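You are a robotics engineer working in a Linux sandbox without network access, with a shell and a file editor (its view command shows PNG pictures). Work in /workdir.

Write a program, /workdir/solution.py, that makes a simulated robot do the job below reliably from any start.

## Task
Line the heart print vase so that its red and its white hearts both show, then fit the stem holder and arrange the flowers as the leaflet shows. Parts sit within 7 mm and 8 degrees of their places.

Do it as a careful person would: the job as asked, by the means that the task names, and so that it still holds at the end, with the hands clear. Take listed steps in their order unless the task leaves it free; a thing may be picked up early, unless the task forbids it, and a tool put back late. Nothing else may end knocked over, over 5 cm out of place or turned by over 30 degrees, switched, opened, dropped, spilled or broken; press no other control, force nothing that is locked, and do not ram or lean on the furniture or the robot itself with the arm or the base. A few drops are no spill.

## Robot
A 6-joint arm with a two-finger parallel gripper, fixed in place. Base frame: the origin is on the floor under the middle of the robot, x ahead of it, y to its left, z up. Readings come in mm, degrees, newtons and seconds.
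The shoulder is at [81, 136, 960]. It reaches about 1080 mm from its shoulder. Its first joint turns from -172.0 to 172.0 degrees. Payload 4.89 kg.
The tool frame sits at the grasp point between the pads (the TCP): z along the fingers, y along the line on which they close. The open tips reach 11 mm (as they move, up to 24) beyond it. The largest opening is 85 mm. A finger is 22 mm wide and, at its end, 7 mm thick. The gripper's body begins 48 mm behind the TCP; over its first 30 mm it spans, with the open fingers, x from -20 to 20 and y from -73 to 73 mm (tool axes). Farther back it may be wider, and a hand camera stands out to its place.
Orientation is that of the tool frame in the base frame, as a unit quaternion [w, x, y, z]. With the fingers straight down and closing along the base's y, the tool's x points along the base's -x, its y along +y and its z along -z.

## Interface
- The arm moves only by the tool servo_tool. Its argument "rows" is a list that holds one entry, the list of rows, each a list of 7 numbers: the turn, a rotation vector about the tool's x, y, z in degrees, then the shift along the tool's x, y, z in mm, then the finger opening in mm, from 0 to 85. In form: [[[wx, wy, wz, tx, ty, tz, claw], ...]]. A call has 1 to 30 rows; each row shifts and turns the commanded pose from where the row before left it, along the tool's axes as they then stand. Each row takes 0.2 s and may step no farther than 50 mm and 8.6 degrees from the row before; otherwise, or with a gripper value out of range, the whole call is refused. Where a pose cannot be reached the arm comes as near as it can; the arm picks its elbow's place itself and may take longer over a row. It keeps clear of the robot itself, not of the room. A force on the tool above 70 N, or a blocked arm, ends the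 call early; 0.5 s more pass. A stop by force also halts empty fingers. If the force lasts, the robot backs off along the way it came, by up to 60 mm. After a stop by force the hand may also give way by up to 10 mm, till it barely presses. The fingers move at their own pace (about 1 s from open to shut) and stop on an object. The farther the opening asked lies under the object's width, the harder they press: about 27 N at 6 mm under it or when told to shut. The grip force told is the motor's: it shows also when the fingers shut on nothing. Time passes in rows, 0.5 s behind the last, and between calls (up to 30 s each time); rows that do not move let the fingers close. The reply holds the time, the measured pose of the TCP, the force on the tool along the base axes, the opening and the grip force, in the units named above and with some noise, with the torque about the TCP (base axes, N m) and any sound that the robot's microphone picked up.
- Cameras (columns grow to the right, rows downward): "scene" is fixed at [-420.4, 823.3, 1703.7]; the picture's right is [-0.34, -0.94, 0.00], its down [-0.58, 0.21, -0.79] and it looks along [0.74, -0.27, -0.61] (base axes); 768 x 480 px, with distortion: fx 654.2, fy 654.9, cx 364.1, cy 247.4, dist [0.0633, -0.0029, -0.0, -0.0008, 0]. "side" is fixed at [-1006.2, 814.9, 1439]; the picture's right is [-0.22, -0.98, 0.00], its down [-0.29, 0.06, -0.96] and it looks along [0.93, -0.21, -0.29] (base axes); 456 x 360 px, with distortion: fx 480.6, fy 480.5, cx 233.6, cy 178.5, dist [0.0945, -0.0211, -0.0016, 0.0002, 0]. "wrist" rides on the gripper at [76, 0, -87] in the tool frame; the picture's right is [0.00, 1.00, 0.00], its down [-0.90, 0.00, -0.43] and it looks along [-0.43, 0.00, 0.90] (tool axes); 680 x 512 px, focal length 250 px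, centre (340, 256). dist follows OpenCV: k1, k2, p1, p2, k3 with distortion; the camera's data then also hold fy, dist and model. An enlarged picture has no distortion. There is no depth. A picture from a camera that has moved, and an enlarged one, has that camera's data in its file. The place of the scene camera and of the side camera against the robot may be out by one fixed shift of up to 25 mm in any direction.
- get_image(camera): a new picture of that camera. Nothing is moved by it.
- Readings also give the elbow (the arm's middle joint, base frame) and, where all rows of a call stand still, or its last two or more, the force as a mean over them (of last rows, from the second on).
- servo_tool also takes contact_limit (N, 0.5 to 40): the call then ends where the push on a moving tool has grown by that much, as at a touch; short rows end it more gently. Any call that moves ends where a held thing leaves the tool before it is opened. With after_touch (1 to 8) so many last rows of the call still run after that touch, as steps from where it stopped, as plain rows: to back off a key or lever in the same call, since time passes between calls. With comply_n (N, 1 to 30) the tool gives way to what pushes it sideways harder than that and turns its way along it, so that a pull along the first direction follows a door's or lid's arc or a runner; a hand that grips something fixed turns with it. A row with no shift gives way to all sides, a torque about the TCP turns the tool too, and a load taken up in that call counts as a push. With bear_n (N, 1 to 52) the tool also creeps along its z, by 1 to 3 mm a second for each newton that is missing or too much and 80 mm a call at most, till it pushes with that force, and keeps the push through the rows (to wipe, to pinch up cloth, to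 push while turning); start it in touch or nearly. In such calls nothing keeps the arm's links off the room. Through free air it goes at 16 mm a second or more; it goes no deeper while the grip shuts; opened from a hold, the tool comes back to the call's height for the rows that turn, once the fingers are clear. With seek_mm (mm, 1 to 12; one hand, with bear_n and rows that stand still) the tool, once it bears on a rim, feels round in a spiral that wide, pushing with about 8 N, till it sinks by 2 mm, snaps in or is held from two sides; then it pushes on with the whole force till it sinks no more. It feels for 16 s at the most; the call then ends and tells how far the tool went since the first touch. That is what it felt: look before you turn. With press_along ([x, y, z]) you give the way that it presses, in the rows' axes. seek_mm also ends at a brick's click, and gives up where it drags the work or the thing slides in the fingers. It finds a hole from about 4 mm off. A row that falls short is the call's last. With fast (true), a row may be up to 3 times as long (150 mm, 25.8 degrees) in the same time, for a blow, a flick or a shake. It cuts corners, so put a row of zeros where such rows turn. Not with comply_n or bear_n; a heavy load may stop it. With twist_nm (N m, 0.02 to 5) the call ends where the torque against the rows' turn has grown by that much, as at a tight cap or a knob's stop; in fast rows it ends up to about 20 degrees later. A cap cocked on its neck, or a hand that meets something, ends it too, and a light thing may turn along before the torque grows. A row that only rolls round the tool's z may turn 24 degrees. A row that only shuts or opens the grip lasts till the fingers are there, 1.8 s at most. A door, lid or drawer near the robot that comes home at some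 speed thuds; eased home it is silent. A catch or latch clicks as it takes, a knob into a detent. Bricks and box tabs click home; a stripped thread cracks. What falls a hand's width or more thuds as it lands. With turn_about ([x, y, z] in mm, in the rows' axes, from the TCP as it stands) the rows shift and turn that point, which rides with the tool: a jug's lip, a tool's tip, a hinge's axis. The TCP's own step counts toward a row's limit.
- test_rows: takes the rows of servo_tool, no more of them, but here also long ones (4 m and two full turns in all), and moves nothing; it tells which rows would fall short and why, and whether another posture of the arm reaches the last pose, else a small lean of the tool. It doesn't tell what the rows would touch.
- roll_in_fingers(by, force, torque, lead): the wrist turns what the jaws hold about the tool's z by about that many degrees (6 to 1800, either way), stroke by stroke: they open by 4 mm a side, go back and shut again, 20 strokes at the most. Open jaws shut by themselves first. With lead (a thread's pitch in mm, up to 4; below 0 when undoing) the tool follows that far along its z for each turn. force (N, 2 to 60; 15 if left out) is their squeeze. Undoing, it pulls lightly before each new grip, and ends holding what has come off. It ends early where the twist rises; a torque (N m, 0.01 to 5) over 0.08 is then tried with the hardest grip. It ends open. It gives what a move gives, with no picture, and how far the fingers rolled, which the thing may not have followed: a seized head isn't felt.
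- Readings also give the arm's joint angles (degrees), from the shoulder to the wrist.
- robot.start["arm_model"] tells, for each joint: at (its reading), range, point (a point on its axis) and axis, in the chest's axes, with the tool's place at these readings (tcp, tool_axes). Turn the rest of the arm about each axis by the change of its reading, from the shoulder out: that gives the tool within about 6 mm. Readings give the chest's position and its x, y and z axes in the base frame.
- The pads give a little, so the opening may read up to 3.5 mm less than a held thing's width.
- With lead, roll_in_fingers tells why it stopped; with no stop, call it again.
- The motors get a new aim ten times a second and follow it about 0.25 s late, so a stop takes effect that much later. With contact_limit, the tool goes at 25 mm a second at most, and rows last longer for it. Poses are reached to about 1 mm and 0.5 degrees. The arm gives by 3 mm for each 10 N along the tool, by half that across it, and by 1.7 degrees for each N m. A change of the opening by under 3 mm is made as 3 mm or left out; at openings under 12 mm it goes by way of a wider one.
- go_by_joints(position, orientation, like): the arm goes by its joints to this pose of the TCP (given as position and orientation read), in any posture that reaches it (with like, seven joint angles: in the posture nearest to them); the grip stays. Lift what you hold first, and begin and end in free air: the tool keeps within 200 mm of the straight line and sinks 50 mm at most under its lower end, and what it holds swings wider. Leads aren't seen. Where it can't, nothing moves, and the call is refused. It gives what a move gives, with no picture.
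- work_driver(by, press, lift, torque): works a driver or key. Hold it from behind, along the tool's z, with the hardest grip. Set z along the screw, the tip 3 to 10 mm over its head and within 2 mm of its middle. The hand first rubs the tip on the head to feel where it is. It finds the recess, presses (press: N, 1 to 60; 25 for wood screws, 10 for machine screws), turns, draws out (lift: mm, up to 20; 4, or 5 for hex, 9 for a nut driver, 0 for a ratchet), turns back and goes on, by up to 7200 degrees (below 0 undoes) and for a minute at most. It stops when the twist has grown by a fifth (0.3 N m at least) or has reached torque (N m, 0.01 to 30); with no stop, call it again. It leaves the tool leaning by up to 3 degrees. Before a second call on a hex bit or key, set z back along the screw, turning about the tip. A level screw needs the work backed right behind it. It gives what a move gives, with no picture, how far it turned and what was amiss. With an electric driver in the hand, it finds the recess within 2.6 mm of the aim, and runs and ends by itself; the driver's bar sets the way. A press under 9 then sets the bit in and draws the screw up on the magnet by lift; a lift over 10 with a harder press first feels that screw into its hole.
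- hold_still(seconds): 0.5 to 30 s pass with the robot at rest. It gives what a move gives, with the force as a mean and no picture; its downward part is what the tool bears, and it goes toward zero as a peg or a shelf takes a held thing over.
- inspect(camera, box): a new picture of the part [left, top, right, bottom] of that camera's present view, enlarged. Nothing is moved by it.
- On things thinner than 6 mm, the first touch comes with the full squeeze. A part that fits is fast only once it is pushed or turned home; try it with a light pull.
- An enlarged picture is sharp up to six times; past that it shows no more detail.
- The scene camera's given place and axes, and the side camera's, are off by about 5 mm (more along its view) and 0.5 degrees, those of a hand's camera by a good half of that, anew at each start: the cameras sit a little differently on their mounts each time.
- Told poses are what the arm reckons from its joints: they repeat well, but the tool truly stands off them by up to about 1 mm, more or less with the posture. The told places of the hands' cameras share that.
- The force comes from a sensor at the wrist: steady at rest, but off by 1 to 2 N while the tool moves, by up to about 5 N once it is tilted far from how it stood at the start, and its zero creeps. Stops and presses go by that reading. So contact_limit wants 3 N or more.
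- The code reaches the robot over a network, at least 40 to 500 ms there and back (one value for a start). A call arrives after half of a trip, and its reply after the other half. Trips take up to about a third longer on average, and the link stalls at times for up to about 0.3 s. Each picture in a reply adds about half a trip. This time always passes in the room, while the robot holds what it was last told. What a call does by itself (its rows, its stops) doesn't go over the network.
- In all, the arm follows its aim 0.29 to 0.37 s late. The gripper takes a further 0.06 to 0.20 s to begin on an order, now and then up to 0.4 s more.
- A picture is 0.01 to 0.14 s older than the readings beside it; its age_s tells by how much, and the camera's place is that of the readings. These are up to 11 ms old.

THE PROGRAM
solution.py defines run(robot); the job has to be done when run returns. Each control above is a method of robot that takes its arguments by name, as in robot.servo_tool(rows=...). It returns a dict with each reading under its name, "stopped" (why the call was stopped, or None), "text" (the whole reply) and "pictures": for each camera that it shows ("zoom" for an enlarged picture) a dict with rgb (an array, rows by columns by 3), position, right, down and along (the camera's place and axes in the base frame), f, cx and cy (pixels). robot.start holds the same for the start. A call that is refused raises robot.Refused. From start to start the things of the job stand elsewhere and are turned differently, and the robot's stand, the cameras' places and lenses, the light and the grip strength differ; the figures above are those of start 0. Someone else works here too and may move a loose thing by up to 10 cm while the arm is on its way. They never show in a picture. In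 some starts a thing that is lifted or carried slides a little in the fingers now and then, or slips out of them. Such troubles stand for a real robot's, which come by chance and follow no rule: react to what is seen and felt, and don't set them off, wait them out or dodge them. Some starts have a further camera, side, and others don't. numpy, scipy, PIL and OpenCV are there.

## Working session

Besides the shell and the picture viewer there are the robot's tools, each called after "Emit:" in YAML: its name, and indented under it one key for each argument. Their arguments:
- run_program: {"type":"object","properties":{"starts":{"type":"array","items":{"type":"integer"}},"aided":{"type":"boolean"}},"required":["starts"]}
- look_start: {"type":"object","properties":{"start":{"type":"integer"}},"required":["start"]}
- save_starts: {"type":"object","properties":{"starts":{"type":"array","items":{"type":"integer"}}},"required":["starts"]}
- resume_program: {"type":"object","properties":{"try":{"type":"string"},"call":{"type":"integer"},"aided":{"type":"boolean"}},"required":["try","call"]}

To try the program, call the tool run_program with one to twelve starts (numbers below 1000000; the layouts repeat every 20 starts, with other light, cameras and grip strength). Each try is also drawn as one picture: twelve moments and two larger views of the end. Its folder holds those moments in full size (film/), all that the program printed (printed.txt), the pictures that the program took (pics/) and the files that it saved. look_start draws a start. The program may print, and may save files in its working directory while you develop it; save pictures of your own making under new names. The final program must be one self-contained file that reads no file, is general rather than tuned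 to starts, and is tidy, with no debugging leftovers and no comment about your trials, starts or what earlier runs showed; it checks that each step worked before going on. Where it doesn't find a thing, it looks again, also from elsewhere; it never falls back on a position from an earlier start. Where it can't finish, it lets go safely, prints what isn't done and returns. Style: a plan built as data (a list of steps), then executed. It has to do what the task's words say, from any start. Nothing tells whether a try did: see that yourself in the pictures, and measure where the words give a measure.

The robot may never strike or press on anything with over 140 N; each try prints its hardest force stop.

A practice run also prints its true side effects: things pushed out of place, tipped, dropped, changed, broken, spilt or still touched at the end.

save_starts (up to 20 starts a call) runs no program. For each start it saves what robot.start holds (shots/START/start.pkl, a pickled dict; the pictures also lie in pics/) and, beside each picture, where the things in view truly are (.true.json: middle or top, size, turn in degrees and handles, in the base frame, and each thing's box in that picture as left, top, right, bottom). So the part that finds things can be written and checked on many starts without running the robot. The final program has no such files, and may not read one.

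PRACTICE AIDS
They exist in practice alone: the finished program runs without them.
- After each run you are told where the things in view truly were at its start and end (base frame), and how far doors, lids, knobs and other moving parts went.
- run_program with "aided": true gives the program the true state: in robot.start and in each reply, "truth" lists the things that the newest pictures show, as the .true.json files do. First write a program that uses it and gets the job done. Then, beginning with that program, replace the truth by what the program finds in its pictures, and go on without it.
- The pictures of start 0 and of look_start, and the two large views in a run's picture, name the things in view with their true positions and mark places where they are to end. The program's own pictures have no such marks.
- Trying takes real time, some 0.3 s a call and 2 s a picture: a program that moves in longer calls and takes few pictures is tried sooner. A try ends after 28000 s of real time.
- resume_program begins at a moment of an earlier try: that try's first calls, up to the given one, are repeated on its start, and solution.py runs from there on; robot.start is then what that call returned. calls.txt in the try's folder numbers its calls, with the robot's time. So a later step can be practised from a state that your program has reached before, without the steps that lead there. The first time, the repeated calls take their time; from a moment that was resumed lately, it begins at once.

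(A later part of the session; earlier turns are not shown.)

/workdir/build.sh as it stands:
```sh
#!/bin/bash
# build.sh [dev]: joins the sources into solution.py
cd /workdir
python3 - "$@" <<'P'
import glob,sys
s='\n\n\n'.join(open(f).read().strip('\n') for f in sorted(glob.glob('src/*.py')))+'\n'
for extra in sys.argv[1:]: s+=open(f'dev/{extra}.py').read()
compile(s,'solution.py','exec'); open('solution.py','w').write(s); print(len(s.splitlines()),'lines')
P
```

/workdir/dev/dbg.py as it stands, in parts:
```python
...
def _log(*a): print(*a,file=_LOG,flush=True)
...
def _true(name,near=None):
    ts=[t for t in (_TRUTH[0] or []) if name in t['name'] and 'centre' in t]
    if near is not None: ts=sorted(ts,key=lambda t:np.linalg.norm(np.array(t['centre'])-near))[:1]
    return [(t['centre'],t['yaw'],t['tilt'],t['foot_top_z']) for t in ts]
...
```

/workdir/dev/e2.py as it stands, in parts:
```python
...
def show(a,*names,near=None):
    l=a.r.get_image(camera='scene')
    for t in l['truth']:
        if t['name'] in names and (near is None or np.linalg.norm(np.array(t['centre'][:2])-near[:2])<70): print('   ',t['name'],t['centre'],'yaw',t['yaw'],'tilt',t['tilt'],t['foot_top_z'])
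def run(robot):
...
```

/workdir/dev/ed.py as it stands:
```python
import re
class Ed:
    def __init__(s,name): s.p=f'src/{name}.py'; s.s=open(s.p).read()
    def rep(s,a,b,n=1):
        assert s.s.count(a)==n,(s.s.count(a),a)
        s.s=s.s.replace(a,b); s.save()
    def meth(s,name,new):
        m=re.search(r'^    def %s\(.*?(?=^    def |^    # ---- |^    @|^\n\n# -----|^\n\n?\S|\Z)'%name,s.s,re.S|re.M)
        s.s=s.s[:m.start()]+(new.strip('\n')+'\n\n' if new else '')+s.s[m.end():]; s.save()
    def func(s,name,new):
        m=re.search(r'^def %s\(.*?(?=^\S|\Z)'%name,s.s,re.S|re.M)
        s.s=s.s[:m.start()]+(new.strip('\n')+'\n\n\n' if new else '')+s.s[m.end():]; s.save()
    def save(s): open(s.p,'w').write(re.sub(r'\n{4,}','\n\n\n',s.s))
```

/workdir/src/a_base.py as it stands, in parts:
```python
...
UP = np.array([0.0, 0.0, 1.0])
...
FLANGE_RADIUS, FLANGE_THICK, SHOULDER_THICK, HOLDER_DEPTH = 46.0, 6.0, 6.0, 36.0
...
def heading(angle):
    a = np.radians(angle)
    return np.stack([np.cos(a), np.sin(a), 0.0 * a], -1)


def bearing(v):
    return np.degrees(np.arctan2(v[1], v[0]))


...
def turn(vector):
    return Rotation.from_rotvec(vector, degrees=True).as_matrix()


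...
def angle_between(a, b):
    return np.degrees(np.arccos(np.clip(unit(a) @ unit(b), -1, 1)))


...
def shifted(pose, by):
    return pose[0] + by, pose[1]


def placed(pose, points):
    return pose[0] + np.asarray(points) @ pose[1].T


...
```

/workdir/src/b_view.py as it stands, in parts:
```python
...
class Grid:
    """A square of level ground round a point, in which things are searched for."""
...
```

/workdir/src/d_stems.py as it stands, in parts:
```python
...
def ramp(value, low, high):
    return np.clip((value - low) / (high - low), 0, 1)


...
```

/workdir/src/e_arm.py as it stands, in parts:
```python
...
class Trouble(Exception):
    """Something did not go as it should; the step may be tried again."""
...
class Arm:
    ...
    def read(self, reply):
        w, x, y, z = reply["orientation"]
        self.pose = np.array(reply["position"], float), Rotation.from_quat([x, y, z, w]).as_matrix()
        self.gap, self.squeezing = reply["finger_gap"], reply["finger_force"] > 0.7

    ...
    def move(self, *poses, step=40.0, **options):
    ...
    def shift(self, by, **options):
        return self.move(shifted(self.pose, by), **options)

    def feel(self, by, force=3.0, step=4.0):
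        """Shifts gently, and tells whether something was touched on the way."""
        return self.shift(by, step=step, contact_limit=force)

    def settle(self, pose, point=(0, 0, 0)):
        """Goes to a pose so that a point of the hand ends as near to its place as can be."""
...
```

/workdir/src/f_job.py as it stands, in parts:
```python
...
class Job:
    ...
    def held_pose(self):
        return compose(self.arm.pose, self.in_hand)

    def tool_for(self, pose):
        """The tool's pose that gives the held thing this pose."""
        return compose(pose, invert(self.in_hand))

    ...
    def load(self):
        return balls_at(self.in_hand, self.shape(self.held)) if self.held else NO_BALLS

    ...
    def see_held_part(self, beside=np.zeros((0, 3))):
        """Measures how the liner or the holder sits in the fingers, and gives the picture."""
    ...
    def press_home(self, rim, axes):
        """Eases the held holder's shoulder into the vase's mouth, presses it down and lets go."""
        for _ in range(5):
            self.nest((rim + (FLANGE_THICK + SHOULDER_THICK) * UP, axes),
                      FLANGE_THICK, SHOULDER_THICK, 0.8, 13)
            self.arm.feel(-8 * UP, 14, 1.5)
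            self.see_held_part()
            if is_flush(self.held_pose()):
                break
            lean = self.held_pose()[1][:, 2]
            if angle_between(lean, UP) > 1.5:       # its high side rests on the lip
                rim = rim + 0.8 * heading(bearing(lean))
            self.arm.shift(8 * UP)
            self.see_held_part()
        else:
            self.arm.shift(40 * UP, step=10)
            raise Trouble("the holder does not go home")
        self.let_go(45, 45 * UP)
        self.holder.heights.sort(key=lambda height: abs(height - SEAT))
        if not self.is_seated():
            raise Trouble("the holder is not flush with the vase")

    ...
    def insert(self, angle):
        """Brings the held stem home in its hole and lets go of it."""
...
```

Emit:
run_program:
  starts: [141,130,142,161]

```text
start 141: the program ran to its end; ended at 1005 s after 770 calls; force stops 0; side effects: none; picture: runs/064_start141/film.png
truly, at the start (base frame, mm): heart print vase middle [535.0, 692.0, 833.0], turned 30.0 degrees; pink card liner middle [404.0, 818.0, 831.0], turned -45.0 degrees; stem holder middle [329.0, 743.0, 796.0], turned -45.0 degrees; heart pick middle [709.0, 531.0, 864.0], turned -60.0 degrees; red rose middle [670.0, 597.0, 848.0], turned -60.0 degrees; white rosebud middle [563.0, 532.0, 831.0], turned -60.0 degrees; red rose middle [745.0, 466.0, 848.0], turned -60.0 degrees; pink rosebud middle [601.0, 470.0, 831.0], turned -60.0 degrees; red rose middle [617.0, 566.0, 848.0], turned -60.0 degrees; white rosebud middle [638.0, 405.0, 831.0], turned -60.0 degrees; red rose middle [691.0, 435.0, 848.0], turned -60.0 degrees; pink rosebud middle [653.0, 500.0, 831.0], turned -60.0 degrees
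truly, at the end (base frame, mm): heart print vase middle [540.0, 699.0, 833.0], turned 23.0 degrees; pink card liner middle [540.0, 699.0, 836.0], turned -39.0 degrees; stem holder middle [540.0, 699.0, 904.0], turned -38.0 degrees; heart pick middle [709.0, 531.0, 864.0], turned -60.0 degrees; red rose middle [670.0, 597.0, 848.0], turned -60.0 degrees; white rosebud middle [563.0, 532.0, 831.0], turned -60.0 degrees; red rose middle [745.0, 466.0, 848.0], turned -60.0 degrees; pink rosebud middle [601.0, 470.0, 831.0], turned -60.0 degrees; red rose middle [617.0, 566.0, 848.0], turned -60.0 degrees; white rosebud middle [638.0, 405.0, 831.0], turned -60.0 degrees; red rose middle [691.0, 435.0, 848.0], turned -60.0 degrees; pink rosebud middle [653.0, 500.0, 831.0], turned -60.0 degrees; leaflet middle [771.0, 700.0, 893.0], turned -45.0 degrees; stem block middle [654.0, 500.0, 780.0], turned -60.0 degrees; liner board middle [322.0, 824.0, 764.0], turned -45.0 degrees; white card liner middle [316.0, 906.0, 831.0], turned -45.0 degrees
Trying to line the vase with the pink liner: blind once.
Trying to line the vase with the pink liner: the pink liner is not where it was.
Trying to line the vase with the pink liner: the pink liner is not where it was.
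Trying to fit the stem holder: it slipped out of the fingers.
Trying to fit the stem holder: blind once.
Trying to fit the stem holder: the stem holder does not go in.
Trying to fit the stem holder: the stem holder does not go in.
Trying to fit the stem holder: the stem holder does not go in.
All done.

start 130: the program ran to its end; ended at 228 s after 133 calls; force stops 0; side effects: none; picture: runs/064_start130/film.png
truly, at the start (base frame, mm): heart print vase middle [481.0, 692.0, 833.0], turned 22.0 degrees; pink card liner middle [394.0, 807.0, 831.0], turned -49.0 degrees; stem holder middle [314.0, 737.0, 796.0], turned -49.0 degrees; heart pick middle [678.0, 538.0, 864.0], turned -31.0 degrees; red rose middle [612.0, 577.0, 847.0], turned -31.0 degrees; white rosebud middle [549.0, 470.0, 831.0], turned -31.0 degrees; red rose middle [740.0, 500.0, 847.0], turned -31.0 degrees; pink rosebud middle [612.0, 433.0, 831.0], turned -31.0 degrees; red rose middle [580.0, 525.0, 848.0], turned -31.0 degrees; white rosebud middle [676.0, 394.0, 831.0], turned -31.0 degrees; red rose middle [708.0, 446.0, 848.0], turned -31.0 degrees; pink rosebud middle [643.0, 484.0, 831.0], turned -31.0 degrees
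truly, at the end (base frame, mm): heart print vase middle [481.0, 691.0, 833.0], turned 22.0 degrees; pink card liner middle [481.0, 691.0, 836.0], turned -54.0 degrees; stem holder middle [481.0, 692.0, 903.0], turned -30.0 degrees; heart pick middle [678.0, 538.0, 864.0], turned -31.0 degrees; red rose middle [612.0, 577.0, 847.0], turned -31.0 degrees; white rosebud middle [549.0, 470.0, 831.0], turned -31.0 degrees; red rose middle [740.0, 500.0, 847.0], turned -31.0 degrees; pink rosebud middle [612.0, 433.0, 831.0], turned -31.0 degrees; red rose middle [580.0, 525.0, 848.0], turned -31.0 degrees; white rosebud middle [676.0, 394.0, 831.0], turned -31.0 degrees; red rose middle [708.0, 446.0, 848.0], turned -31.0 degrees; pink rosebud middle [643.0, 484.0, 831.0], turned -31.0 degrees; red card liner middle [231.0, 830.0, 831.0], turned -49.0 degrees; liner board middle [313.0, 818.0, 764.0], turned -49.0 degrees; white card liner middle [313.0, 900.0, 831.0], turned -49.0 degrees; stem block middle [644.0, 485.0, 780.0], turned -31.0 degrees
Trying to line the vase with the pink liner: blind once.
Trying to fit the stem holder: blind once.
All done.

start 142: the program ran to its end; ended at 160 s after 105 calls; force stops 0; side effects: none; picture: runs/064_start142/film.png
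truly, at the start (base frame, mm): heart print vase middle [485.0, 709.0, 833.0], turned 29.0 degrees; pink card liner middle [396.0, 821.0, 831.0], turned -42.0 degrees; stem holder middle [325.0, 742.0, 796.0], turned -42.0 degrees; heart pick middle [707.0, 539.0, 864.0], turned -48.0 degrees; red rose middle [655.0, 595.0, 847.0], turned -48.0 degrees; white rosebud middle [564.0, 511.0, 831.0], turned -48.0 degrees; red rose middle [756.0, 484.0, 847.0], turned -48.0 degrees; pink rosebud middle [613.0, 457.0, 831.0], turned -48.0 degrees; red rose middle [609.0, 554.0, 848.0], turned -48.0 degrees; white rosebud middle [663.0, 401.0, 831.0], turned -48.0 degrees; red rose middle [709.0, 441.0, 848.0], turned -48.0 degrees; pink rosebud middle [658.0, 497.0, 831.0], turned -48.0 degrees; stem block middle [659.0, 497.0, 780.0], turned -48.0 degrees
truly, at the end (base frame, mm): heart print vase middle [485.0, 709.0, 833.0], turned 29.0 degrees; pink card liner middle [484.0, 710.0, 836.0], turned -45.0 degrees; stem holder middle [485.0, 710.0, 903.0], turned -35.0 degrees; heart pick middle [707.0, 539.0, 864.0], turned -48.0 degrees; red rose middle [655.0, 595.0, 847.0], turned -48.0 degrees; white rosebud middle [564.0, 511.0, 831.0], turned -48.0 degrees; red rose middle [756.0, 484.0, 847.0], turned -48.0 degrees; pink rosebud middle [613.0, 457.0, 831.0], turned -48.0 degrees; red rose middle [609.0, 554.0, 848.0], turned -48.0 degrees; white rosebud middle [663.0, 401.0, 831.0], turned -48.0 degrees; red rose middle [709.0, 441.0, 848.0], turned -48.0 degrees; pink rosebud middle [658.0, 497.0, 831.0], turned -48.0 degrees; red card liner middle [232.0, 824.0, 831.0], turned -42.0 degrees; liner board middle [314.0, 822.0, 764.0], turned -42.0 degrees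; white card liner middle [305.0, 904.0, 831.0], turned -42.0 degrees; leaflet middle [751.0, 703.0, 893.0], turned -43.0 degrees
Trying to line the vase with the pink liner: blind once.
Trying to fit the stem holder: blind once.
All done.

start 161: the program ran to its end; ended at 166 s after 111 calls; force stops 0; side effects: none; picture: runs/064_start161/film.png
truly, at the start (base frame, mm): heart print vase middle [534.0, 692.0, 833.0], turned 30.0 degrees; pink card liner middle [403.0, 818.0, 831.0], turned -45.0 degrees; stem holder middle [329.0, 743.0, 796.0], turned -45.0 degrees; heart pick middle [709.0, 531.0, 864.0], turned -60.0 degrees; red rose middle [670.0, 597.0, 848.0], turned -60.0 degrees; white rosebud middle [563.0, 533.0, 831.0], turned -60.0 degrees; red rose middle [745.0, 466.0, 848.0], turned -60.0 degrees; pink rosebud middle [600.0, 470.0, 831.0], turned -60.0 degrees; red rose middle [617.0, 566.0, 848.0], turned -60.0 degrees; white rosebud middle [638.0, 405.0, 831.0], turned -60.0 degrees; red rose middle [691.0, 435.0, 848.0], turned -60.0 degrees; pink rosebud middle [653.0, 500.0, 831.0], turned -60.0 degrees
truly, at the end (base frame, mm): heart print vase middle [534.0, 692.0, 833.0], turned 30.0 degrees; pink card liner middle [534.0, 693.0, 836.0], turned -49.0 degrees; stem holder middle [534.0, 692.0, 903.0], turned -38.0 degrees; heart pick middle [709.0, 531.0, 864.0], turned -60.0 degrees; red rose middle [670.0, 597.0, 848.0], turned -60.0 degrees; white rosebud middle [563.0, 533.0, 831.0], turned -60.0 degrees; red rose middle [745.0, 466.0, 848.0], turned -60.0 degrees; pink rosebud middle [600.0, 470.0, 831.0], turned -60.0 degrees; red rose middle [617.0, 566.0, 848.0], turned -60.0 degrees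; white rosebud middle [638.0, 405.0, 831.0], turned -60.0 degrees; red rose middle [691.0, 435.0, 848.0], turned -60.0 degrees; pink rosebud middle [653.0, 500.0, 831.0], turned -60.0 degrees; leaflet middle [770.0, 700.0, 893.0], turned -45.0 degrees; stem block middle [654.0, 500.0, 780.0], turned -60.0 degrees; liner board middle [321.0, 824.0, 764.0], turned -45.0 degrees; red card liner middle [239.0, 830.0, 831.0], turned -45.0 degrees
Trying to line the vase with the pink liner: blind once.
Trying to fit the stem holder: blind once.
All done.
```

```bash
cd /workdir && for s in 141 130 142 161; do echo -n "$s: "; awk '/ feel<nest/{n++} /> nest/{printf "%d ",n; n=0}' runs/064_start$s/log.txt; echo; done
```

```text
141: 1 2 31 31 47 1 
130: 1 1 4 
142: 1 1 1 
161: 2 1 1 
```

```bash
cd /workdir && cat > /tmp/nl.py <<'P'
import re,sys
L=open(f'runs/{sys.argv[1]}/log.txt').read().split('=== step 2',1)[1].splitlines()
F=None;n=0
for l in L:
    if ' feel<nest' in l or ' feel<press' in l: F=l.split()[0]+' '+re.search(r'F \[[^\]]*\]',l).group(0)+(' stop' if 'stopped' in l else '')
    if 'lip_centre' in l: print(re.sub(' +',' ',l))
    if '> see_held_part' in l and F:
        n+=1
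        m=re.search(r'axis (\[[^\]]*\]) \| at (\[[^\]]*\])',l)
        if n%int(sys.argv[2])==0 or n<8: print(n,re.sub(' +',' ',f'{F} ax{m.group(1)[:11]} at {m.group(2)}'))
        F=None
P
python3 /tmp/nl.py 064_start141 3; grep "is_lined\|liner_outline" runs/064_start141/log.txt | tail -3
```

```text
 > lip_centre [535.3 692.4 905. ] d[ 0.6 0.4 -0.5] 0.51 
1 138 F [-0.3 -0.1 0.4] stop ax[-24.4 -0. at [534.7 691.8 931.4]
2 142 F [ 0. -0.1 -0.5] ax[-24.3 0. at [534.9 692.8 920.9]
3 145 F [-0.4 0.2 1.4] stop ax[-24.6 0. at [534.9 692.8 917.9]
4 150 F [0. 0.2 1.2] stop ax[-24.8 0. at [535.9 692.7 917.4]
5 154 F [0.2 0.5 0.8] stop ax[-25.1 0. at [535.4 691.3 917.7]
6 160 F [ 0.9 -1.7 13.5] ax[-25.1 -0. at [534.7 691.7 917.5]
7 166 F [-0.5 -3. 12.9] ax[-25.2 0. at [533.9 692.5 917.6]
9 178 F [-0.4 -2.6 13.3] ax[-25. -0. at [535. 693.6 917.7]
12 197 F [ 1. -2.2 12.7] ax[-24.9 -0. at [534.4 693. 917.7]
15 213 F [ 0.9 -1.8 13. ] ax[-24.8 -0. at [536.3 690.4 917.6]
18 231 F [-1.9 -2.4 12.8] ax[-25.6 -0. at [534.7 691.4 917.6]
21 249 F [-3. -0.7 13.1] ax[-26.1 0. at [534.2 694.1 917.4]
24 267 F [-2. -2.7 13.3] ax[-24.8 0. at [534.5 694.4 917.5]
27 287 F [ 1.9 1.3 13.3] ax[-24.7 0. at [536. 695.2 917.6]
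30 302 F [ 0.5 -1.8 11.5] ax[-24.6 0. at [534.4 695.3 917.6]
 > lip_centre [536.9 694.2 905. ] d[1.6 1.8 0. ] 0.36 
33 323 F [-0.4 -0.1 -0.1] ax[-24.8 0. at [536.8 693.6 921.5]
36 335 F [-1.2 -0.7 10.2] ax[-24.7 0. at [538. 693.9 915.3]
39 356 F [-1.4 -0.5 11.8] ax[-24.7 0. at [537. 696. 916.4]
42 373 F [-2.3 2.2 13.9] ax[-25.2 -0. at [536.2 693.6 916.7]
45 389 F [-3.2 -1.4 12.9] ax[-26.8 0. at [536.4 695. 917.8]
48 405 F [-1.1 -0.7 12.2] ax[-26.4 0. at [537.5 697.2 917.1]
51 423 F [-2.8 -0.5 13.4] ax[-26.8 0. at [535.4 700.2 917.5]
54 441 F [-0.8 0. 12.3] ax[-26.3 0. at [541.2 699.4 916.9]
57 460 F [-1.5 -0.5 11.4] ax[-25.3 0. at [541.9 699.6 916. ]
60 477 F [-2.9 -2.3 12. ] ax[-25.3 0. at [542.6 699.6 916. ]
63 492 F [ 0.7 -1.4 12.9] ax[-25.2 0. at [541.8 700.1 917.4]
 > lip_centre [540.3 700.2 905. ] d[3.4 6. 0. ] 0.36 
66 510 F [0.1 0.2 1.5] stop ax[-25.8 -0. at [539.8 699.5 917.2]
69 528 F [-2.2 0.5 13.6] ax[-26. -0. at [539.9 699.5 917.1]
72 545 F [-3.5 -1.9 13. ] ax[-25.8 0. at [540.4 701. 917.2]
75 560 F [-3.1 -1.8 12.8] ax[-25.6 -0. at [540.3 701.7 917. ]
78 577 F [-0.8 -1.4 13. ] ax[-25.6 -0. at [539.5 699.4 916.8]
81 593 F [-1.6 -2.5 11.8] ax[-25.8 -0. at [541. 701.1 916.6]
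84 607 F [-0.7 -0.9 12.1] ax[-25.6 -0. at [539.8 702.4 916.1]
87 623 F [-0.7 -2. 11.4] ax[-25.6 0. at [538.6 702. 915.9]
90 638 F [-3.3 -1.3 14.6] ax[-25.3 -0. at [540.7 702.5 918. ]
93 653 F [-1.4 -1.7 9.7] ax[-24.2 -0. at [541.6 702.3 915.2]
 > lip_centre [540.5 700.2 905. ] d[0.2 0. 0. ] 0.42 
96 674 F [ 0.4 -0.2 -0.5] stop ax[-25.2 0. at [537.5 695.7 934.5]
99 693 F [ 0. -0.3 0.3] stop ax[-25.2 0. at [537.7 696.1 934.2]
102 708 F [ 0.1 -0.4 0.1] stop ax[-25.5 -0. at [540.2 695.6 934.2]
105 727 F [0.1 0.6 0.4] stop ax[-25.6 -0. at [537.9 694. 937.5]
108 744 F [ 0.1 -0.3 1. ] stop ax[-25.9 -0. at [540.5 697.3 930.9]
111 759 F [ 0. -0.6 -0.8] ax[-25.2 -0. at [541.5 698.6 921.3]
 88        look<is_lined<line_vase            inspect [266, 155, 429, 278]
       > fit liner_outline [534.7 691.9 897.6] d[-0.  -0.1 -0.4] turn[0.3 0.3 0. ] q=0.63 
       > is_lined True 
```

```bash
cd /workdir && cat > dev/x_scan.py <<'P'

PLAN=PLAN[:3]
def _p(self,rim,axes):
    pose=(rim + (FLANGE_THICK + SHOULDER_THICK) * UP, axes)
    for yaw in [*range(0,25,3),*range(-24,1,3)]:
        p=(pose[0],turn(yaw*UP)@axes)
        self.see_held_part()
        self.arm.settle(self.tool_for(shifted(p,5*UP)),placed(self.in_hand,-6*UP))
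        self.arm.feel(-13*UP,18,2)
        self.see_held_part(); s=self.held_pose()
        t=[_true(n)[0] for n in('holder','vase','pink card')]
        _log('EXP',yaw,'seen',s[0]-pose[0],'tilt',s[1][:2,2]*57.3,'true off',np.subtract(t[0][0],t[1][0])[:2],'rel',t[0][1]-t[1][1],'vase',t[1][1],'liner rel',t[0][1]-t[2][1])
        self.arm.shift((5-(s[0]-pose[0])[2])*UP)
Job.press_home=_p
P
./build.sh dbg x_scan
```

```text
1929 lines
```

Emit:
run_program:
  starts: [141,161]
  aided: true

```text
start 141: the program ran to its end; ended at 227 s after 189 calls; force stops 0; side effects: stem holder is still touched; picture: runs/065_start141/film.png
truly, at the start (base frame, mm): heart print vase middle [535.0, 692.0, 833.0], turned 30.0 degrees; pink card liner middle [404.0, 818.0, 831.0], turned -45.0 degrees; stem holder middle [329.0, 743.0, 796.0], turned -45.0 degrees; heart pick middle [709.0, 531.0, 864.0], turned -60.0 degrees; red rose middle [670.0, 597.0, 848.0], turned -60.0 degrees; white rosebud middle [563.0, 532.0, 831.0], turned -60.0 degrees; red rose middle [745.0, 466.0, 848.0], turned -60.0 degrees; pink rosebud middle [601.0, 470.0, 831.0], turned -60.0 degrees; red rose middle [617.0, 566.0, 848.0], turned -60.0 degrees; white rosebud middle [638.0, 405.0, 831.0], turned -60.0 degrees; red rose middle [691.0, 435.0, 848.0], turned -60.0 degrees; pink rosebud middle [653.0, 500.0, 831.0], turned -60.0 degrees
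truly, at the end (base frame, mm): heart print vase middle [534.0, 692.0, 833.0], turned 30.0 degrees; pink card liner middle [535.0, 692.0, 836.0], turned -51.0 degrees; stem holder middle [535.0, 692.0, 909.0], turned -38.0 degrees; heart pick middle [709.0, 531.0, 864.0], turned -60.0 degrees; red rose middle [670.0, 597.0, 848.0], turned -60.0 degrees; white rosebud middle [563.0, 532.0, 831.0], turned -60.0 degrees; red rose middle [745.0, 466.0, 848.0], turned -60.0 degrees; pink rosebud middle [601.0, 470.0, 831.0], turned -60.0 degrees; red rose middle [617.0, 566.0, 848.0], turned -60.0 degrees; white rosebud middle [638.0, 405.0, 831.0], turned -60.0 degrees; red rose middle [691.0, 435.0, 848.0], turned -60.0 degrees; pink rosebud middle [653.0, 500.0, 831.0], turned -60.0 degrees; leaflet middle [771.0, 700.0, 893.0], turned -45.0 degrees; stem block middle [654.0, 500.0, 780.0], turned -60.0 degrees; liner board middle [322.0, 824.0, 764.0], turned -45.0 degrees; white card liner middle [316.0, 906.0, 831.0], turned -45.0 degrees
All done.

start 161: the program ran to its end; ended at 195 s after 172 calls; force stops 0; side effects: stem holder is still touched; picture: runs/065_start161/film.png
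truly, at the start (base frame, mm): heart print vase middle [534.0, 692.0, 833.0], turned 30.0 degrees; pink card liner middle [403.0, 818.0, 831.0], turned -45.0 degrees; stem holder middle [329.0, 743.0, 796.0], turned -45.0 degrees; heart pick middle [709.0, 531.0, 864.0], turned -60.0 degrees; red rose middle [670.0, 597.0, 848.0], turned -60.0 degrees; white rosebud middle [563.0, 533.0, 831.0], turned -60.0 degrees; red rose middle [745.0, 466.0, 848.0], turned -60.0 degrees; pink rosebud middle [600.0, 470.0, 831.0], turned -60.0 degrees; red rose middle [617.0, 566.0, 848.0], turned -60.0 degrees; white rosebud middle [638.0, 405.0, 831.0], turned -60.0 degrees; red rose middle [691.0, 435.0, 848.0], turned -60.0 degrees; pink rosebud middle [653.0, 500.0, 831.0], turned -60.0 degrees
truly, at the end (base frame, mm): heart print vase middle [534.0, 692.0, 833.0], turned 30.0 degrees; pink card liner middle [534.0, 693.0, 835.0], turned -50.0 degrees; stem holder middle [534.0, 691.0, 913.0], turned -38.0 degrees; heart pick middle [709.0, 531.0, 864.0], turned -60.0 degrees; red rose middle [670.0, 597.0, 848.0], turned -60.0 degrees; white rosebud middle [563.0, 533.0, 831.0], turned -60.0 degrees; red rose middle [745.0, 466.0, 848.0], turned -60.0 degrees; pink rosebud middle [600.0, 470.0, 831.0], turned -60.0 degrees; red rose middle [617.0, 566.0, 848.0], turned -60.0 degrees; white rosebud middle [638.0, 405.0, 831.0], turned -60.0 degrees; red rose middle [691.0, 435.0, 848.0], turned -60.0 degrees; pink rosebud middle [653.0, 500.0, 831.0], turned -60.0 degrees; leaflet middle [770.0, 700.0, 893.0], turned -45.0 degrees; stem block middle [654.0, 500.0, 780.0], turned -60.0 degrees; liner board middle [321.0, 824.0, 764.0], turned -45.0 degrees; white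 card liner middle [316.0, 906.0, 831.0], turned -45.0 degrees
Trying to fit the stem holder: the stem holder is not where it was.
All done.
```

```bash
cd /workdir && for s in 141 161; do echo $s; grep "EXP" runs/065_start$s/log.txt | sed 's/  */ /g'; done
```

```text
141
EXP 0 seen [-0.6 1. -0.8] tilt [-0.3 0.7] true off [-1. 1.] rel -68.0 vase 30.0 liner rel 10.0
EXP 3 seen [-0.2 0.8 -0.7] tilt [-0. 0.1] true off [-1. 1.] rel -65.0 vase 30.0 liner rel 10.0
EXP 6 seen [-1. 0.1 -0.7] tilt [-0.2 -0.2] true off [-1. 0.] rel -62.0 vase 30.0 liner rel 9.0
EXP 9 seen [ 0.2 0.2 -0.7] tilt [-0.7 0.1] true off [0. 0.] rel -59.0 vase 30.0 liner rel 10.0
EXP 12 seen [-0.4 -0.2 -0.6] tilt [ 0. -0.4] true off [-1. 0.] rel -56.0 vase 30.0 liner rel 11.0
EXP 15 seen [-0.8 -0.5 -0.8] tilt [-0.1 0.1] true off [-1. -1.] rel -52.0 vase 30.0 liner rel 13.0
EXP 18 seen [-0.4 0.8 -1. ] tilt [-0.1 -0.3] true off [0. 1.] rel -50.0 vase 30.0 liner rel 13.0
EXP 21 seen [ 0.1 0.4 -0.9] tilt [-0.1 -0.2] true off [0. 0.] rel -46.0 vase 30.0 liner rel 14.0
EXP 24 seen [ 0.4 0.4 -1.1] tilt [-0. 0.] true off [0. 0.] rel -44.0 vase 30.0 liner rel 13.0
EXP -24 seen [-0.3 -0.2 -1.1] tilt [-0.1 -0. ] true off [-1. 0.] rel -91.0 vase 30.0 liner rel 14.0
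EXP -21 seen [ 0.7 -0.2 -0.9] tilt [-0.4 0.1] true off [0. 0.] rel -89.0 vase 30.0 liner rel 13.0
EXP -18 seen [ 0.3 -0.2 -1. ] tilt [ 0.1 -0.2] true off [0. 0.] rel -85.0 vase 30.0 liner rel 14.0
EXP -15 seen [ 0.6 -0.1 -0.5] tilt [-0.4 -0.1] true off [0. 0.] rel -83.0 vase 30.0 liner rel 13.0
EXP -12 seen [ 0.1 -0.5 -1. ] tilt [ 0.2 -0.3] true off [0. 0.] rel -80.0 vase 30.0 liner rel 13.0
EXP -9 seen [ 1.1 0.1 -0.9] tilt [-0.2 -0. ] true off [1. 0.] rel -77.0 vase 30.0 liner rel 13.0
EXP -6 seen [ 0.8 -0.3 -1. ] tilt [-0.2 -0.2] true off [1. 0.] rel -74.0 vase 30.0 liner rel 13.0
EXP -3 seen [ 0.4 0.3 -1. ] tilt [-0.1 -0.2] true off [1. 0.] rel -71.0 vase 30.0 liner rel 13.0
EXP 0 seen [ 1. 0.2 -0.7] tilt [-0.5 -0.4] true off [2. 0.] rel -68.0 vase 30.0 liner rel 13.0
161
EXP 0 seen [ 0.1 0.1 -6. ] tilt [-0. -0.1] true off [0. 0.] rel -68.0 vase 30.0 liner rel 11.0
EXP 3 seen [ 0.1 0.1 -6.1] tilt [ 0. -0.1] true off [1. 0.] rel -65.0 vase 30.0 liner rel 14.0
EXP 6 seen [ 0.8 -0. -2.3] tilt [-1.2 1.3] true off [1. 0.] rel -62.0 vase 30.0 liner rel 17.0
EXP 9 seen [ 0.2 -0.1 -6.2] tilt [ 0. -0.] true off [1. 0.] rel -59.0 vase 30.0 liner rel 21.0
EXP 12 seen [ 1.4 -0.6 -2. ] tilt [-0.5 1.2] true off [ 1. -1.] rel -56.0 vase 30.0 liner rel 24.0
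EXP 15 seen [-0.1 0.6 -6.1] tilt [ 0.3 -0.5] true off [1. 0.] rel -53.0 vase 30.0 liner rel 27.0
EXP 18 seen [-0.1 0.3 -6.2] tilt [ 0.2 -0. ] true off [0. 0.] rel -50.0 vase 30.0 liner rel 30.0
EXP 21 seen [-0.3 0.4 -6.2] tilt [ 0.2 -0.3] true off [0. 0.] rel -47.0 vase 30.0 liner rel 33.0
EXP 24 seen [-0. 0.7 -6. ] tilt [ 0. -0.3] true off [1. 1.] rel -44.0 vase 30.0 liner rel 36.0
EXP -24 seen [ 0.2 0.5 -6.2] tilt [ 0. -0.] true off [0. 0.] rel -92.0 vase 30.0 liner rel -12.0
EXP -21 seen [ 0.3 0.4 -6.2] tilt [0. 0.1] true off [0. 0.] rel -89.0 vase 30.0 liner rel -9.0
EXP -18 seen [-0.2 0.2 -6.4] tilt [-0. -0.1] true off [0. 0.] rel -86.0 vase 30.0 liner rel -6.0
EXP -15 seen [ 0.7 0.6 -6.4] tilt [ 0. -0.1] true off [1. 1.] rel -82.0 vase 30.0 liner rel -2.0
EXP -12 seen [-0.2 0.1 -6.4] tilt [-0. -0.2] true off [0. 0.] rel -80.0 vase 30.0 liner rel 0.0
EXP -9 seen [ 0.2 0.4 -6.3] tilt [ 0. -0.] true off [0. 0.] rel -77.0 vase 30.0 liner rel 3.0
EXP -6 seen [ 0.5 0.8 -6.2] tilt [-0. -0.] true off [1. 1.] rel -74.0 vase 30.0 liner rel 6.0
EXP -3 seen [-0.3 0.1 -6.1] tilt [ 0. -0.3] true off [-1. 0.] rel -70.0 vase 30.0 liner rel 10.0
EXP 0 seen [-0.3 -0.6 -5.8] tilt [ 0. -0.2] true off [ 0. -1.] rel -68.0 vase 30.0 liner rel 12.0
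```

```bash
cd /workdir && python3 - <<'P'
import pickle
for s in (141,161):
    A=pickle.load(open(f'runs/065_start{s}/truths.pkl','rb')); last=None
    for n,T in A:
        t=[t for t in T if 'pink card' in t['name']]
        if t:
            d={k:v for k,v in t[0].items() if k in('size','foot_top_z')}
            if d!=last: print(s,n,d,end='; '); last=d
    print()
print({k:v for k,v in t[0].items()})
import sys; sys.path.insert(0,'dev')
from ed import Ed
e=Ed('f_job')
e.meth('nest','''
    def nest(self, pose, drop, sink, play, force, twist=0):
        """Lowers a round foot, `drop` below the held part's origin, by `sink` into an opening.

        At `pose` the foot is level with the opening, and in its middle as far as can be
        seen. It is set down at one spot after another, the likeliest first, till it sinks.
        Where it sticks without tilting, it is turned to and fro by `twist`.
        """
        def hits(offset):
            return np.exp(-(np.linalg.norm((spots - offset)[..., :2], axis=-1) / play) ** 4)

        def foot_offset():
            return placed(self.held_pose(), -drop * UP) - placed(pose, -drop * UP)

        spots = Grid(np.zeros(2), 6, 0.3).points.reshape(-1, 3)
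        chance, spot = (4 + (spots ** 2).sum(1)) ** -3, np.zeros(3)
        for count in range(30):
            enough = -sink * (0.72 - count / 200)       # half way down it may still catch
            before, foot = self.in_hand, placed(self.in_hand, -drop * UP)
            self.arm.settle(self.tool_for(shifted(pose, spot + 5 * UP)), foot)
            stopped = self.arm.feel(-(sink + 7) * UP, force * (1 + count / 20), 2)
            self.see_held_part()
            lean = self.held_pose()[1][:, 2]
            slid = np.linalg.norm(placed(self.in_hand, -drop * UP) - foot) > play + 0.7
            if self.held is self.holder and not slid:
                self.in_hand = before   # its firm grip is steadier than the pictures
                if angle_between(lean, UP) > 1.2:       # its high side rests on the edge
                    chance *= 0.15 + ramp((spots - foot_offset()) @ heading(bearing(lean)), 0, play)
                elif twist and foot_offset()[2] > enough:
                    position, axes = self.held_pose()
                    self.arm.move(*(self.tool_for((position, turn(share * twist * UP) @ axes))
                                    for share in np.sin(np.linspace(0, 2 * np.pi, 17))))
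            offset = foot_offset()
            if offset[2] <= enough:
                return
            self.arm.shift((5 - offset[2] if stopped else sink + 7) * UP)
            if not slid:
                chance *= 1 - 0.8 * hits(offset)
                spot = spots[np.argmax(hits(spots[:, None]) @ chance)]
        self.arm.shift(45 * UP, step=10)
        raise Trouble(f"the {self.held.name} does not go in")
''')
e.rep("FLANGE_THICK, SHOULDER_THICK, 0.8, 13)","FLANGE_THICK, SHOULDER_THICK, 0.8, 18, twist=14)")
P
cat > /tmp/nl2.py <<'P'
import re,sys,glob
for f in sorted(glob.glob(f'runs/{sys.argv[1]}*/log.txt')):
    L=open(f).read().split('=== step 2',1)[1].split('=== step 3')[0].splitlines(); print(f)
    for l in L:
        m=re.search(r'^\s*(\d+)\s+\S+ (\S+)\s+(\d+) (\[[^\]]*\]) F (\[[^\]]*\])',l)
        if m and (m[2].startswith(('feel<nest','feel<press')) or (m[2].startswith('nest') and int(m[3])>10)):
            print('  ',re.sub(' +',' ',f'{m[1]} {m[2][:16]} {m[3]} {m[4]} F{m[5]}'),'stop'*('stopped' in l))
P
./build.sh dbg x_three
```

```text
141 1 {'size': [75.0, 75.0, 127.0], 'foot_top_z': [768.0, 895.0]}; 141 28 {'size': [75.0, 75.0, 127.0], 'foot_top_z': [818.0, 945.0]}; 141 29 {'size': [75.0, 75.0, 127.0], 'foot_top_z': [929.0, 1057.0]}; 141 30 {'size': [75.0, 75.0, 127.0], 'foot_top_z': [930.0, 1057.0]}; 141 31 {'size': [75.0, 75.0, 127.0], 'foot_top_z': [910.0, 1037.0]}; 141 32 {'size': [75.0, 75.0, 127.0], 'foot_top_z': [889.0, 1016.0]}; 141 34 {'size': [75.0, 75.0, 127.0], 'foot_top_z': [802.0, 929.0]}; 141 35 {'size': [75.0, 75.0, 127.0], 'foot_top_z': [772.0, 899.0]}; 141 53 {'size': [75.0, 75.0, 127.0], 'foot_top_z': [772.0, 900.0]}; 141 55 {'size': [75.0, 75.0, 127.0], 'foot_top_z': [772.0, 899.0]}; 141 77 {'size': [75.0, 75.0, 127.0], 'foot_top_z':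 [772.0, 900.0]}; 141 91 {'size': [75.0, 75.0, 127.0], 'foot_top_z': [775.0, 904.0]}; 141 92 {'size': [75.0, 75.0, 127.0], 'foot_top_z': [772.0, 900.0]}; 141 98 {'size': [75.0, 75.0, 127.0], 'foot_top_z': [772.0, 901.0]}; 141 100 {'size': [75.0, 75.0, 127.0], 'foot_top_z': [772.0, 900.0]}; 141 102 {'size': [75.0, 75.0, 127.0], 'foot_top_z': [772.0, 901.0]}; 141 104 {'size': [75.0, 75.0, 127.0], 'foot_top_z': [772.0, 900.0]}; 141 113 {'size': [75.0, 75.0, 127.0], 'foot_top_z': [772.0, 899.0]}; 141 115 {'size': [75.0, 75.0, 127.0], 'foot_top_z': [772.0, 900.0]}; 141 117 {'size': [75.0, 75.0, 127.0], 'foot_top_z': [776.0, 904.0]}; 141 118 {'size': [75.0, 75.0, 127.0], 'foot_top_z': [777.0, 905.0]}; 141 119 {'size': [75.0, 75.0, 127.0], 'foot_top_z': [772.0, 899.0]}; 141 123 {'size': [75.0, 75.0, 127.0], 'foot_top_z': [772.0, 900.0]}; 141 124 {'size': [75.0, 75.0, 127.0], 'foot_top_z': [772.0, 899.0]}; 141 125 {'size': [75.0, 75.0, 127.0], 'foot_top_z': [776.0, 904.0]}; 141 126 {'size': [75.0, 75.0, 127.0], 'foot_top_z': [778.0, 905.0]}; 141 127 {'size': [75.0, 75.0, 127.0], 'foot_top_z': [772.0, 899.0]}; 141 131 {'size': [75.0, 75.0, 127.0], 'foot_top_z': [777.0, 904.0]}; 141 132 {'size': [75.0, 75.0, 127.0], 'foot_top_z': [778.0, 905.0]}; 141 133 {'size': [75.0, 75.0, 127.0], 'foot_top_z': [772.0, 899.0]}; 141 137 {'size': [75.0, 75.0, 127.0], 'foot_top_z': [777.0, 904.0]}; 141 138 {'size': [75.0, 75.0, 127.0], 'foot_top_z': [772.0, 899.0]}; 141 141 {'size': [75.0, 75.0, 127.0], 'foot_top_z': [772.0, 900.0]}; 141 143 {'size': [75.0, 75.0, 127.0], 'foot_top_z': [777.0, 905.0]}; 141 144 {'size': [75.0, 75.0, 127.0], 'foot_top_z': [777.0, 906.0]}; 141 145 {'size': [75.0, 75.0, 127.0], 'foot_top_z': [772.0, 900.0]}; 141 149 {'size': [75.0, 75.0, 127.0], 'foot_top_z': [776.0, 904.0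]}; 141 150 {'size': [75.0, 75.0, 127.0], 'foot_top_z': [778.0, 906.0]}; 141 151 {'size': [75.0, 75.0, 127.0], 'foot_top_z': [772.0, 899.0]}; 141 153 {'size': [75.0, 75.0, 127.0], 'foot_top_z': [772.0, 900.0]}; 141 155 {'size': [75.0, 75.0, 127.0], 'foot_top_z': [772.0, 899.0]}; 141 156 {'size': [75.0, 75.0, 127.0], 'foot_top_z': [772.0, 900.0]}; 141 161 {'size': [75.0, 75.0, 127.0], 'foot_top_z': [775.0, 903.0]}; 141 162 {'size': [75.0, 75.0, 127.0], 'foot_top_z': [778.0, 905.0]}; 141 163 {'size': [75.0, 75.0, 127.0], 'foot_top_z': [772.0, 899.0]}; 141 165 {'size': [75.0, 75.0, 127.0], 'foot_top_z': [772.0, 900.0]}; 141 169 {'size': [75.0, 75.0, 127.0], 'foot_top_z': [772.0, 899.0]}; 141 171 {'size': [75.0, 75.0, 127.0], 'foot_top_z': [772.0, 900.0]}; 141 173 {'size': [75.0, 75.0, 127.0], 'foot_top_z': [775.0, 904.0]}; 141 174 {'size': [75.0, 75.0, 127.0], 'foot_top_z': [777.0, 905.0]}; 141 175 {'size': [75.0, 75.0, 127.0], 'foot_top_z': [772.0, 899.0]}; 141 177 {'size': [75.0, 75.0, 127.0], 'foot_top_z': [772.0, 900.0]}; 141 178 {'size': [75.0, 75.0, 127.0], 'foot_top_z': [772.0, 899.0]}; 141 179 {'size': [75.0, 75.0, 127.0], 'foot_top_z': [776.0, 904.0]}; 141 180 {'size': [75.0, 75.0, 127.0], 'foot_top_z': [778.0, 906.0]}; 141 181 {'size': [75.0, 75.0, 127.0], 'foot_top_z': [772.0, 899.0]}; 141 185 {'size': [75.0, 75.0, 127.0], 'foot_top_z': [776.0, 905.0]}; 141 186 {'size': [75.0, 75.0, 127.0], 'foot_top_z': [777.0, 906.0]}; 141 187 {'size': [75.0, 75.0, 127.0], 'foot_top_z': [772.0, 899.0]}; 141 189 {'size': [75.0, 75.0, 127.0], 'foot_top_z': [772.0, 900.0]}; 
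161 1 {'size': [75.0, 75.0, 127.0], 'foot_top_z': [768.0, 895.0]}; 161 27 {'size': [75.0, 75.0, 127.0], 'foot_top_z': [817.0, 944.0]}; 161 28 {'size': [75.0, 75.0, 127.0], 'foot_top_z': [931.0, 1058.0]}; 161 30 {'size': [75.0, 75.0, 127.0], 'foot_top_z': [911.0, 1038.0]}; 161 31 {'size': [75.0, 75.0, 127.0], 'foot_top_z': [890.0, 1017.0]}; 161 33 {'size': [75.0, 75.0, 127.0], 'foot_top_z': [800.0, 927.0]}; 161 34 {'size': [75.0, 75.0, 127.0], 'foot_top_z': [772.0, 899.0]}; 161 66 {'size': [75.0, 75.0, 127.0], 'foot_top_z': [772.0, 900.0]}; 161 68 {'size': [75.0, 75.0, 127.0], 'foot_top_z': [772.0, 899.0]}; 161 70 {'size': [75.0, 75.0, 127.0], 'foot_top_z': [772.0, 900.0]}; 161 74 {'size': [75.0, 75.0, 127.0], 'foot_top_z': [772.0, 899.0]}; 161 77 {'size': [75.0, 75.0, 127.0], 'foot_top_z': [772.0, 900.0]}; 161 81 {'size': [75.0, 75.0, 127.0], 'foot_top_z': [772.0, 899.0]}; 161 89 {'size': [75.0, 75.0, 127.0], 'foot_top_z': [772.0, 900.0]}; 161 91 {'size': [75.0, 75.0, 127.0], 'foot_top_z': [772.0, 899.0]}; 161 170 {'size': [75.0, 75.0, 127.0], 'foot_top_z': [772.0, 900.0]}; 161 172 {'size': [75.0, 75.0, 127.0], 'foot_top_z': [772.0, 899.0]}; 
{'name': 'pink card liner', 'centre': [534.0, 693.0, 836.0], 'size': [75.0, 75.0, 127.0], 'yaw': -50.0, 'tilt': 0, 'foot_top_z': [772.0, 899.0]}
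1923 lines
```

Emit:
run_program:
  starts: [141,130,145,144]

```text
start 141: the program ran to its end; ended at 244 s after 153 calls; force stops 0; side effects: none; picture: runs/066_start141/film.png
truly, at the start (base frame, mm): heart print vase middle [535.0, 692.0, 833.0], turned 30.0 degrees; pink card liner middle [404.0, 818.0, 831.0], turned -45.0 degrees; stem holder middle [329.0, 743.0, 796.0], turned -45.0 degrees; heart pick middle [709.0, 531.0, 864.0], turned -60.0 degrees; red rose middle [670.0, 597.0, 848.0], turned -60.0 degrees; white rosebud middle [563.0, 532.0, 831.0], turned -60.0 degrees; red rose middle [745.0, 466.0, 848.0], turned -60.0 degrees; pink rosebud middle [601.0, 470.0, 831.0], turned -60.0 degrees; red rose middle [617.0, 566.0, 848.0], turned -60.0 degrees; white rosebud middle [638.0, 405.0, 831.0], turned -60.0 degrees; red rose middle [691.0, 435.0, 848.0], turned -60.0 degrees; pink rosebud middle [653.0, 500.0, 831.0], turned -60.0 degrees
truly, at the end (base frame, mm): heart print vase middle [532.0, 690.0, 833.0], turned 48.0 degrees; pink card liner middle [531.0, 691.0, 836.0], turned -37.0 degrees; stem holder middle [532.0, 690.0, 903.0], turned -37.0 degrees; heart pick middle [709.0, 531.0, 864.0], turned -60.0 degrees; red rose middle [670.0, 597.0, 848.0], turned -60.0 degrees; white rosebud middle [563.0, 532.0, 831.0], turned -60.0 degrees; red rose middle [745.0, 466.0, 848.0], turned -60.0 degrees; pink rosebud middle [601.0, 470.0, 831.0], turned -60.0 degrees; red rose middle [617.0, 566.0, 848.0], turned -60.0 degrees; white rosebud middle [638.0, 405.0, 831.0], turned -60.0 degrees; red rose middle [691.0, 435.0, 848.0], turned -60.0 degrees; pink rosebud middle [653.0, 500.0, 831.0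], turned -60.0 degrees; stem block middle [654.0, 500.0, 780.0], turned -60.0 degrees; leaflet middle [771.0, 700.0, 893.0], turned -45.0 degrees; liner board middle [322.0, 824.0, 764.0], turned -45.0 degrees; red card liner middle [240.0, 829.0, 831.0], turned -45.0 degrees
All done.

start 130: the program ran to its end; ended at 145 s after 83 calls; force stops 0; side effects: none; picture: runs/066_start130/film.png
truly, at the start (base frame, mm): heart print vase middle [481.0, 692.0, 833.0], turned 22.0 degrees; pink card liner middle [394.0, 807.0, 831.0], turned -49.0 degrees; stem holder middle [314.0, 737.0, 796.0], turned -49.0 degrees; heart pick middle [678.0, 538.0, 864.0], turned -31.0 degrees; red rose middle [612.0, 577.0, 847.0], turned -31.0 degrees; white rosebud middle [549.0, 470.0, 831.0], turned -31.0 degrees; red rose middle [740.0, 500.0, 847.0], turned -31.0 degrees; pink rosebud middle [612.0, 433.0, 831.0], turned -31.0 degrees; red rose middle [580.0, 525.0, 848.0], turned -31.0 degrees; white rosebud middle [676.0, 394.0, 831.0], turned -31.0 degrees; red rose middle [708.0, 446.0, 848.0], turned -31.0 degrees; pink rosebud middle [643.0, 484.0, 831.0], turned -31.0 degrees
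truly, at the end (base frame, mm): heart print vase middle [482.0, 690.0, 833.0], turned 16.0 degrees; pink card liner middle [482.0, 689.0, 836.0], turned -52.0 degrees; stem holder middle [482.0, 689.0, 903.0], turned -29.0 degrees; heart pick middle [678.0, 538.0, 864.0], turned -31.0 degrees; red rose middle [612.0, 577.0, 847.0], turned -31.0 degrees; white rosebud middle [549.0, 470.0, 831.0], turned -31.0 degrees; red rose middle [740.0, 500.0, 847.0], turned -31.0 degrees; pink rosebud middle [612.0, 433.0, 831.0], turned -31.0 degrees; red rose middle [580.0, 525.0, 848.0], turned -31.0 degrees; white rosebud middle [676.0, 394.0, 831.0], turned -31.0 degrees; red rose middle [708.0, 446.0, 848.0], turned -31.0 degrees; pink rosebud middle [643.0, 484.0, 831.0], turned -31.0 degrees; red card liner middle [231.0, 830.0, 831.0], turned -49.0 degrees; liner board middle [313.0, 818.0, 764.0], turned -49.0 degrees; white card liner middle [313.0, 900.0, 831.0], turned -49.0 degrees; stem block middle [644.0, 485.0, 780.0], turned -31.0 degrees
All done.

start 145: the program ran to its end; ended at 391 s after 273 calls; force stops 0; side effects: none; picture: runs/066_start145/film.png
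truly, at the start (base frame, mm): heart print vase middle [533.0, 653.0, 833.0], turned 39.0 degrees; pink card liner middle [416.0, 848.0, 831.0], turned -38.0 degrees; stem holder middle [350.0, 765.0, 796.0], turned -38.0 degrees; heart pick middle [703.0, 546.0, 864.0], turned -40.0 degrees; red rose middle [644.0, 594.0, 847.0], turned -40.0 degrees; white rosebud middle [565.0, 498.0, 831.0], turned -40.0 degrees; red rose middle [760.0, 498.0, 847.0], turned -40.0 degrees; pink rosebud middle [622.0, 451.0, 830.0], turned -40.0 degrees; red rose middle [605.0, 548.0, 848.0], turned -40.0 degrees; white rosebud middle [679.0, 403.0, 831.0], turned -40.0 degrees; red rose middle [718.0, 449.0, 848.0], turned -40.0 degrees; pink rosebud middle [661.0, 498.0, 831.0], turned -40.0 degrees; red card liner middle [252.0, 841.0, 831.0], turned -38.0 degrees
truly, at the end (base frame, mm): heart print vase middle [531.0, 646.0, 833.0], turned 69.0 degrees; pink card liner middle [531.0, 646.0, 835.0], turned -40.0 degrees; stem holder middle [531.0, 646.0, 906.0], turned -39.0 degrees; heart pick middle [703.0, 546.0, 864.0], turned -40.0 degrees; red rose middle [644.0, 594.0, 847.0], turned -40.0 degrees; white rosebud middle [565.0, 498.0, 831.0], turned -40.0 degrees; red rose middle [760.0, 498.0, 847.0], turned -40.0 degrees; pink rosebud middle [622.0, 451.0, 830.0], turned -40.0 degrees; red rose middle [605.0, 548.0, 848.0], turned -40.0 degrees; white rosebud middle [679.0, 403.0, 831.0], turned -40.0 degrees; red rose middle [718.0, 449.0, 848.0], turned -40.0 degrees; pink rosebud middle [661.0, 498.0, 831.0], turned -40.0 degrees; stem block middle [662.0, 498.0, 780.0], turned -40.0 degrees; leaflet middle [771.0, 700.0, 893.0], turned -45.0 degrees;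 red card liner middle [252.0, 841.0, 831.0], turned -38.0 degrees; liner board middle [334.0, 845.0, 764.0], turned -38.0 degrees
Trying to fit the stem holder: 40.5 is not a number from 0.5 to 40.
All done.

start 144: the program ran to its end; ended at 93 s after 63 calls; force stops 0; side effects: none; picture: runs/066_start144/film.png
truly, at the start (base frame, mm): heart print vase middle [479.0, 668.0, 833.0], turned 56.0 degrees; pink card liner middle [383.0, 839.0, 831.0], turned -44.0 degrees; stem holder middle [309.0, 763.0, 796.0], turned -44.0 degrees; heart pick middle [704.0, 527.0, 864.0], turned -54.0 degrees; red rose middle [658.0, 588.0, 847.0], turned -54.0 degrees; white rosebud middle [559.0, 514.0, 831.0], turned -54.0 degrees; red rose middle [747.0, 467.0, 847.0], turned -54.0 degrees; pink rosebud middle [603.0, 454.0, 830.0], turned -54.0 degrees; red rose middle [609.0, 552.0, 848.0], turned -54.0 degrees; white rosebud middle [647.0, 393.0, 830.0], turned -54.0 degrees; red rose middle [696.0, 430.0, 848.0], turned -54.0 degrees; pink rosebud middle [652.0, 491.0, 831.0], turned -54.0 degrees
truly, at the end (base frame, mm): heart print vase middle [479.0, 668.0, 833.0], turned 56.0 degrees; pink card liner middle [478.0, 668.0, 836.0], turned -48.0 degrees; stem holder middle [479.0, 667.0, 903.0], turned -36.0 degrees; heart pick middle [704.0, 527.0, 864.0], turned -54.0 degrees; red rose middle [658.0, 588.0, 847.0], turned -54.0 degrees; white rosebud middle [559.0, 514.0, 831.0], turned -54.0 degrees; red rose middle [747.0, 467.0, 847.0], turned -54.0 degrees; pink rosebud middle [603.0, 454.0, 830.0], turned -54.0 degrees; red rose middle [609.0, 552.0, 848.0], turned -54.0 degrees; white rosebud middle [647.0, 393.0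, 830.0], turned -54.0 degrees; red rose middle [696.0, 430.0, 848.0], turned -54.0 degrees; pink rosebud middle [652.0, 491.0, 831.0], turned -54.0 degrees; stem block middle [653.0, 491.0, 780.0], turned -54.0 degrees; leaflet middle [745.0, 702.0, 893.0], turned -44.0 degrees; red card liner middle [218.0, 848.0, 831.0], turned -44.0 degrees; liner board middle [301.0, 843.0, 764.0], turned -44.0 degrees
All done.
```

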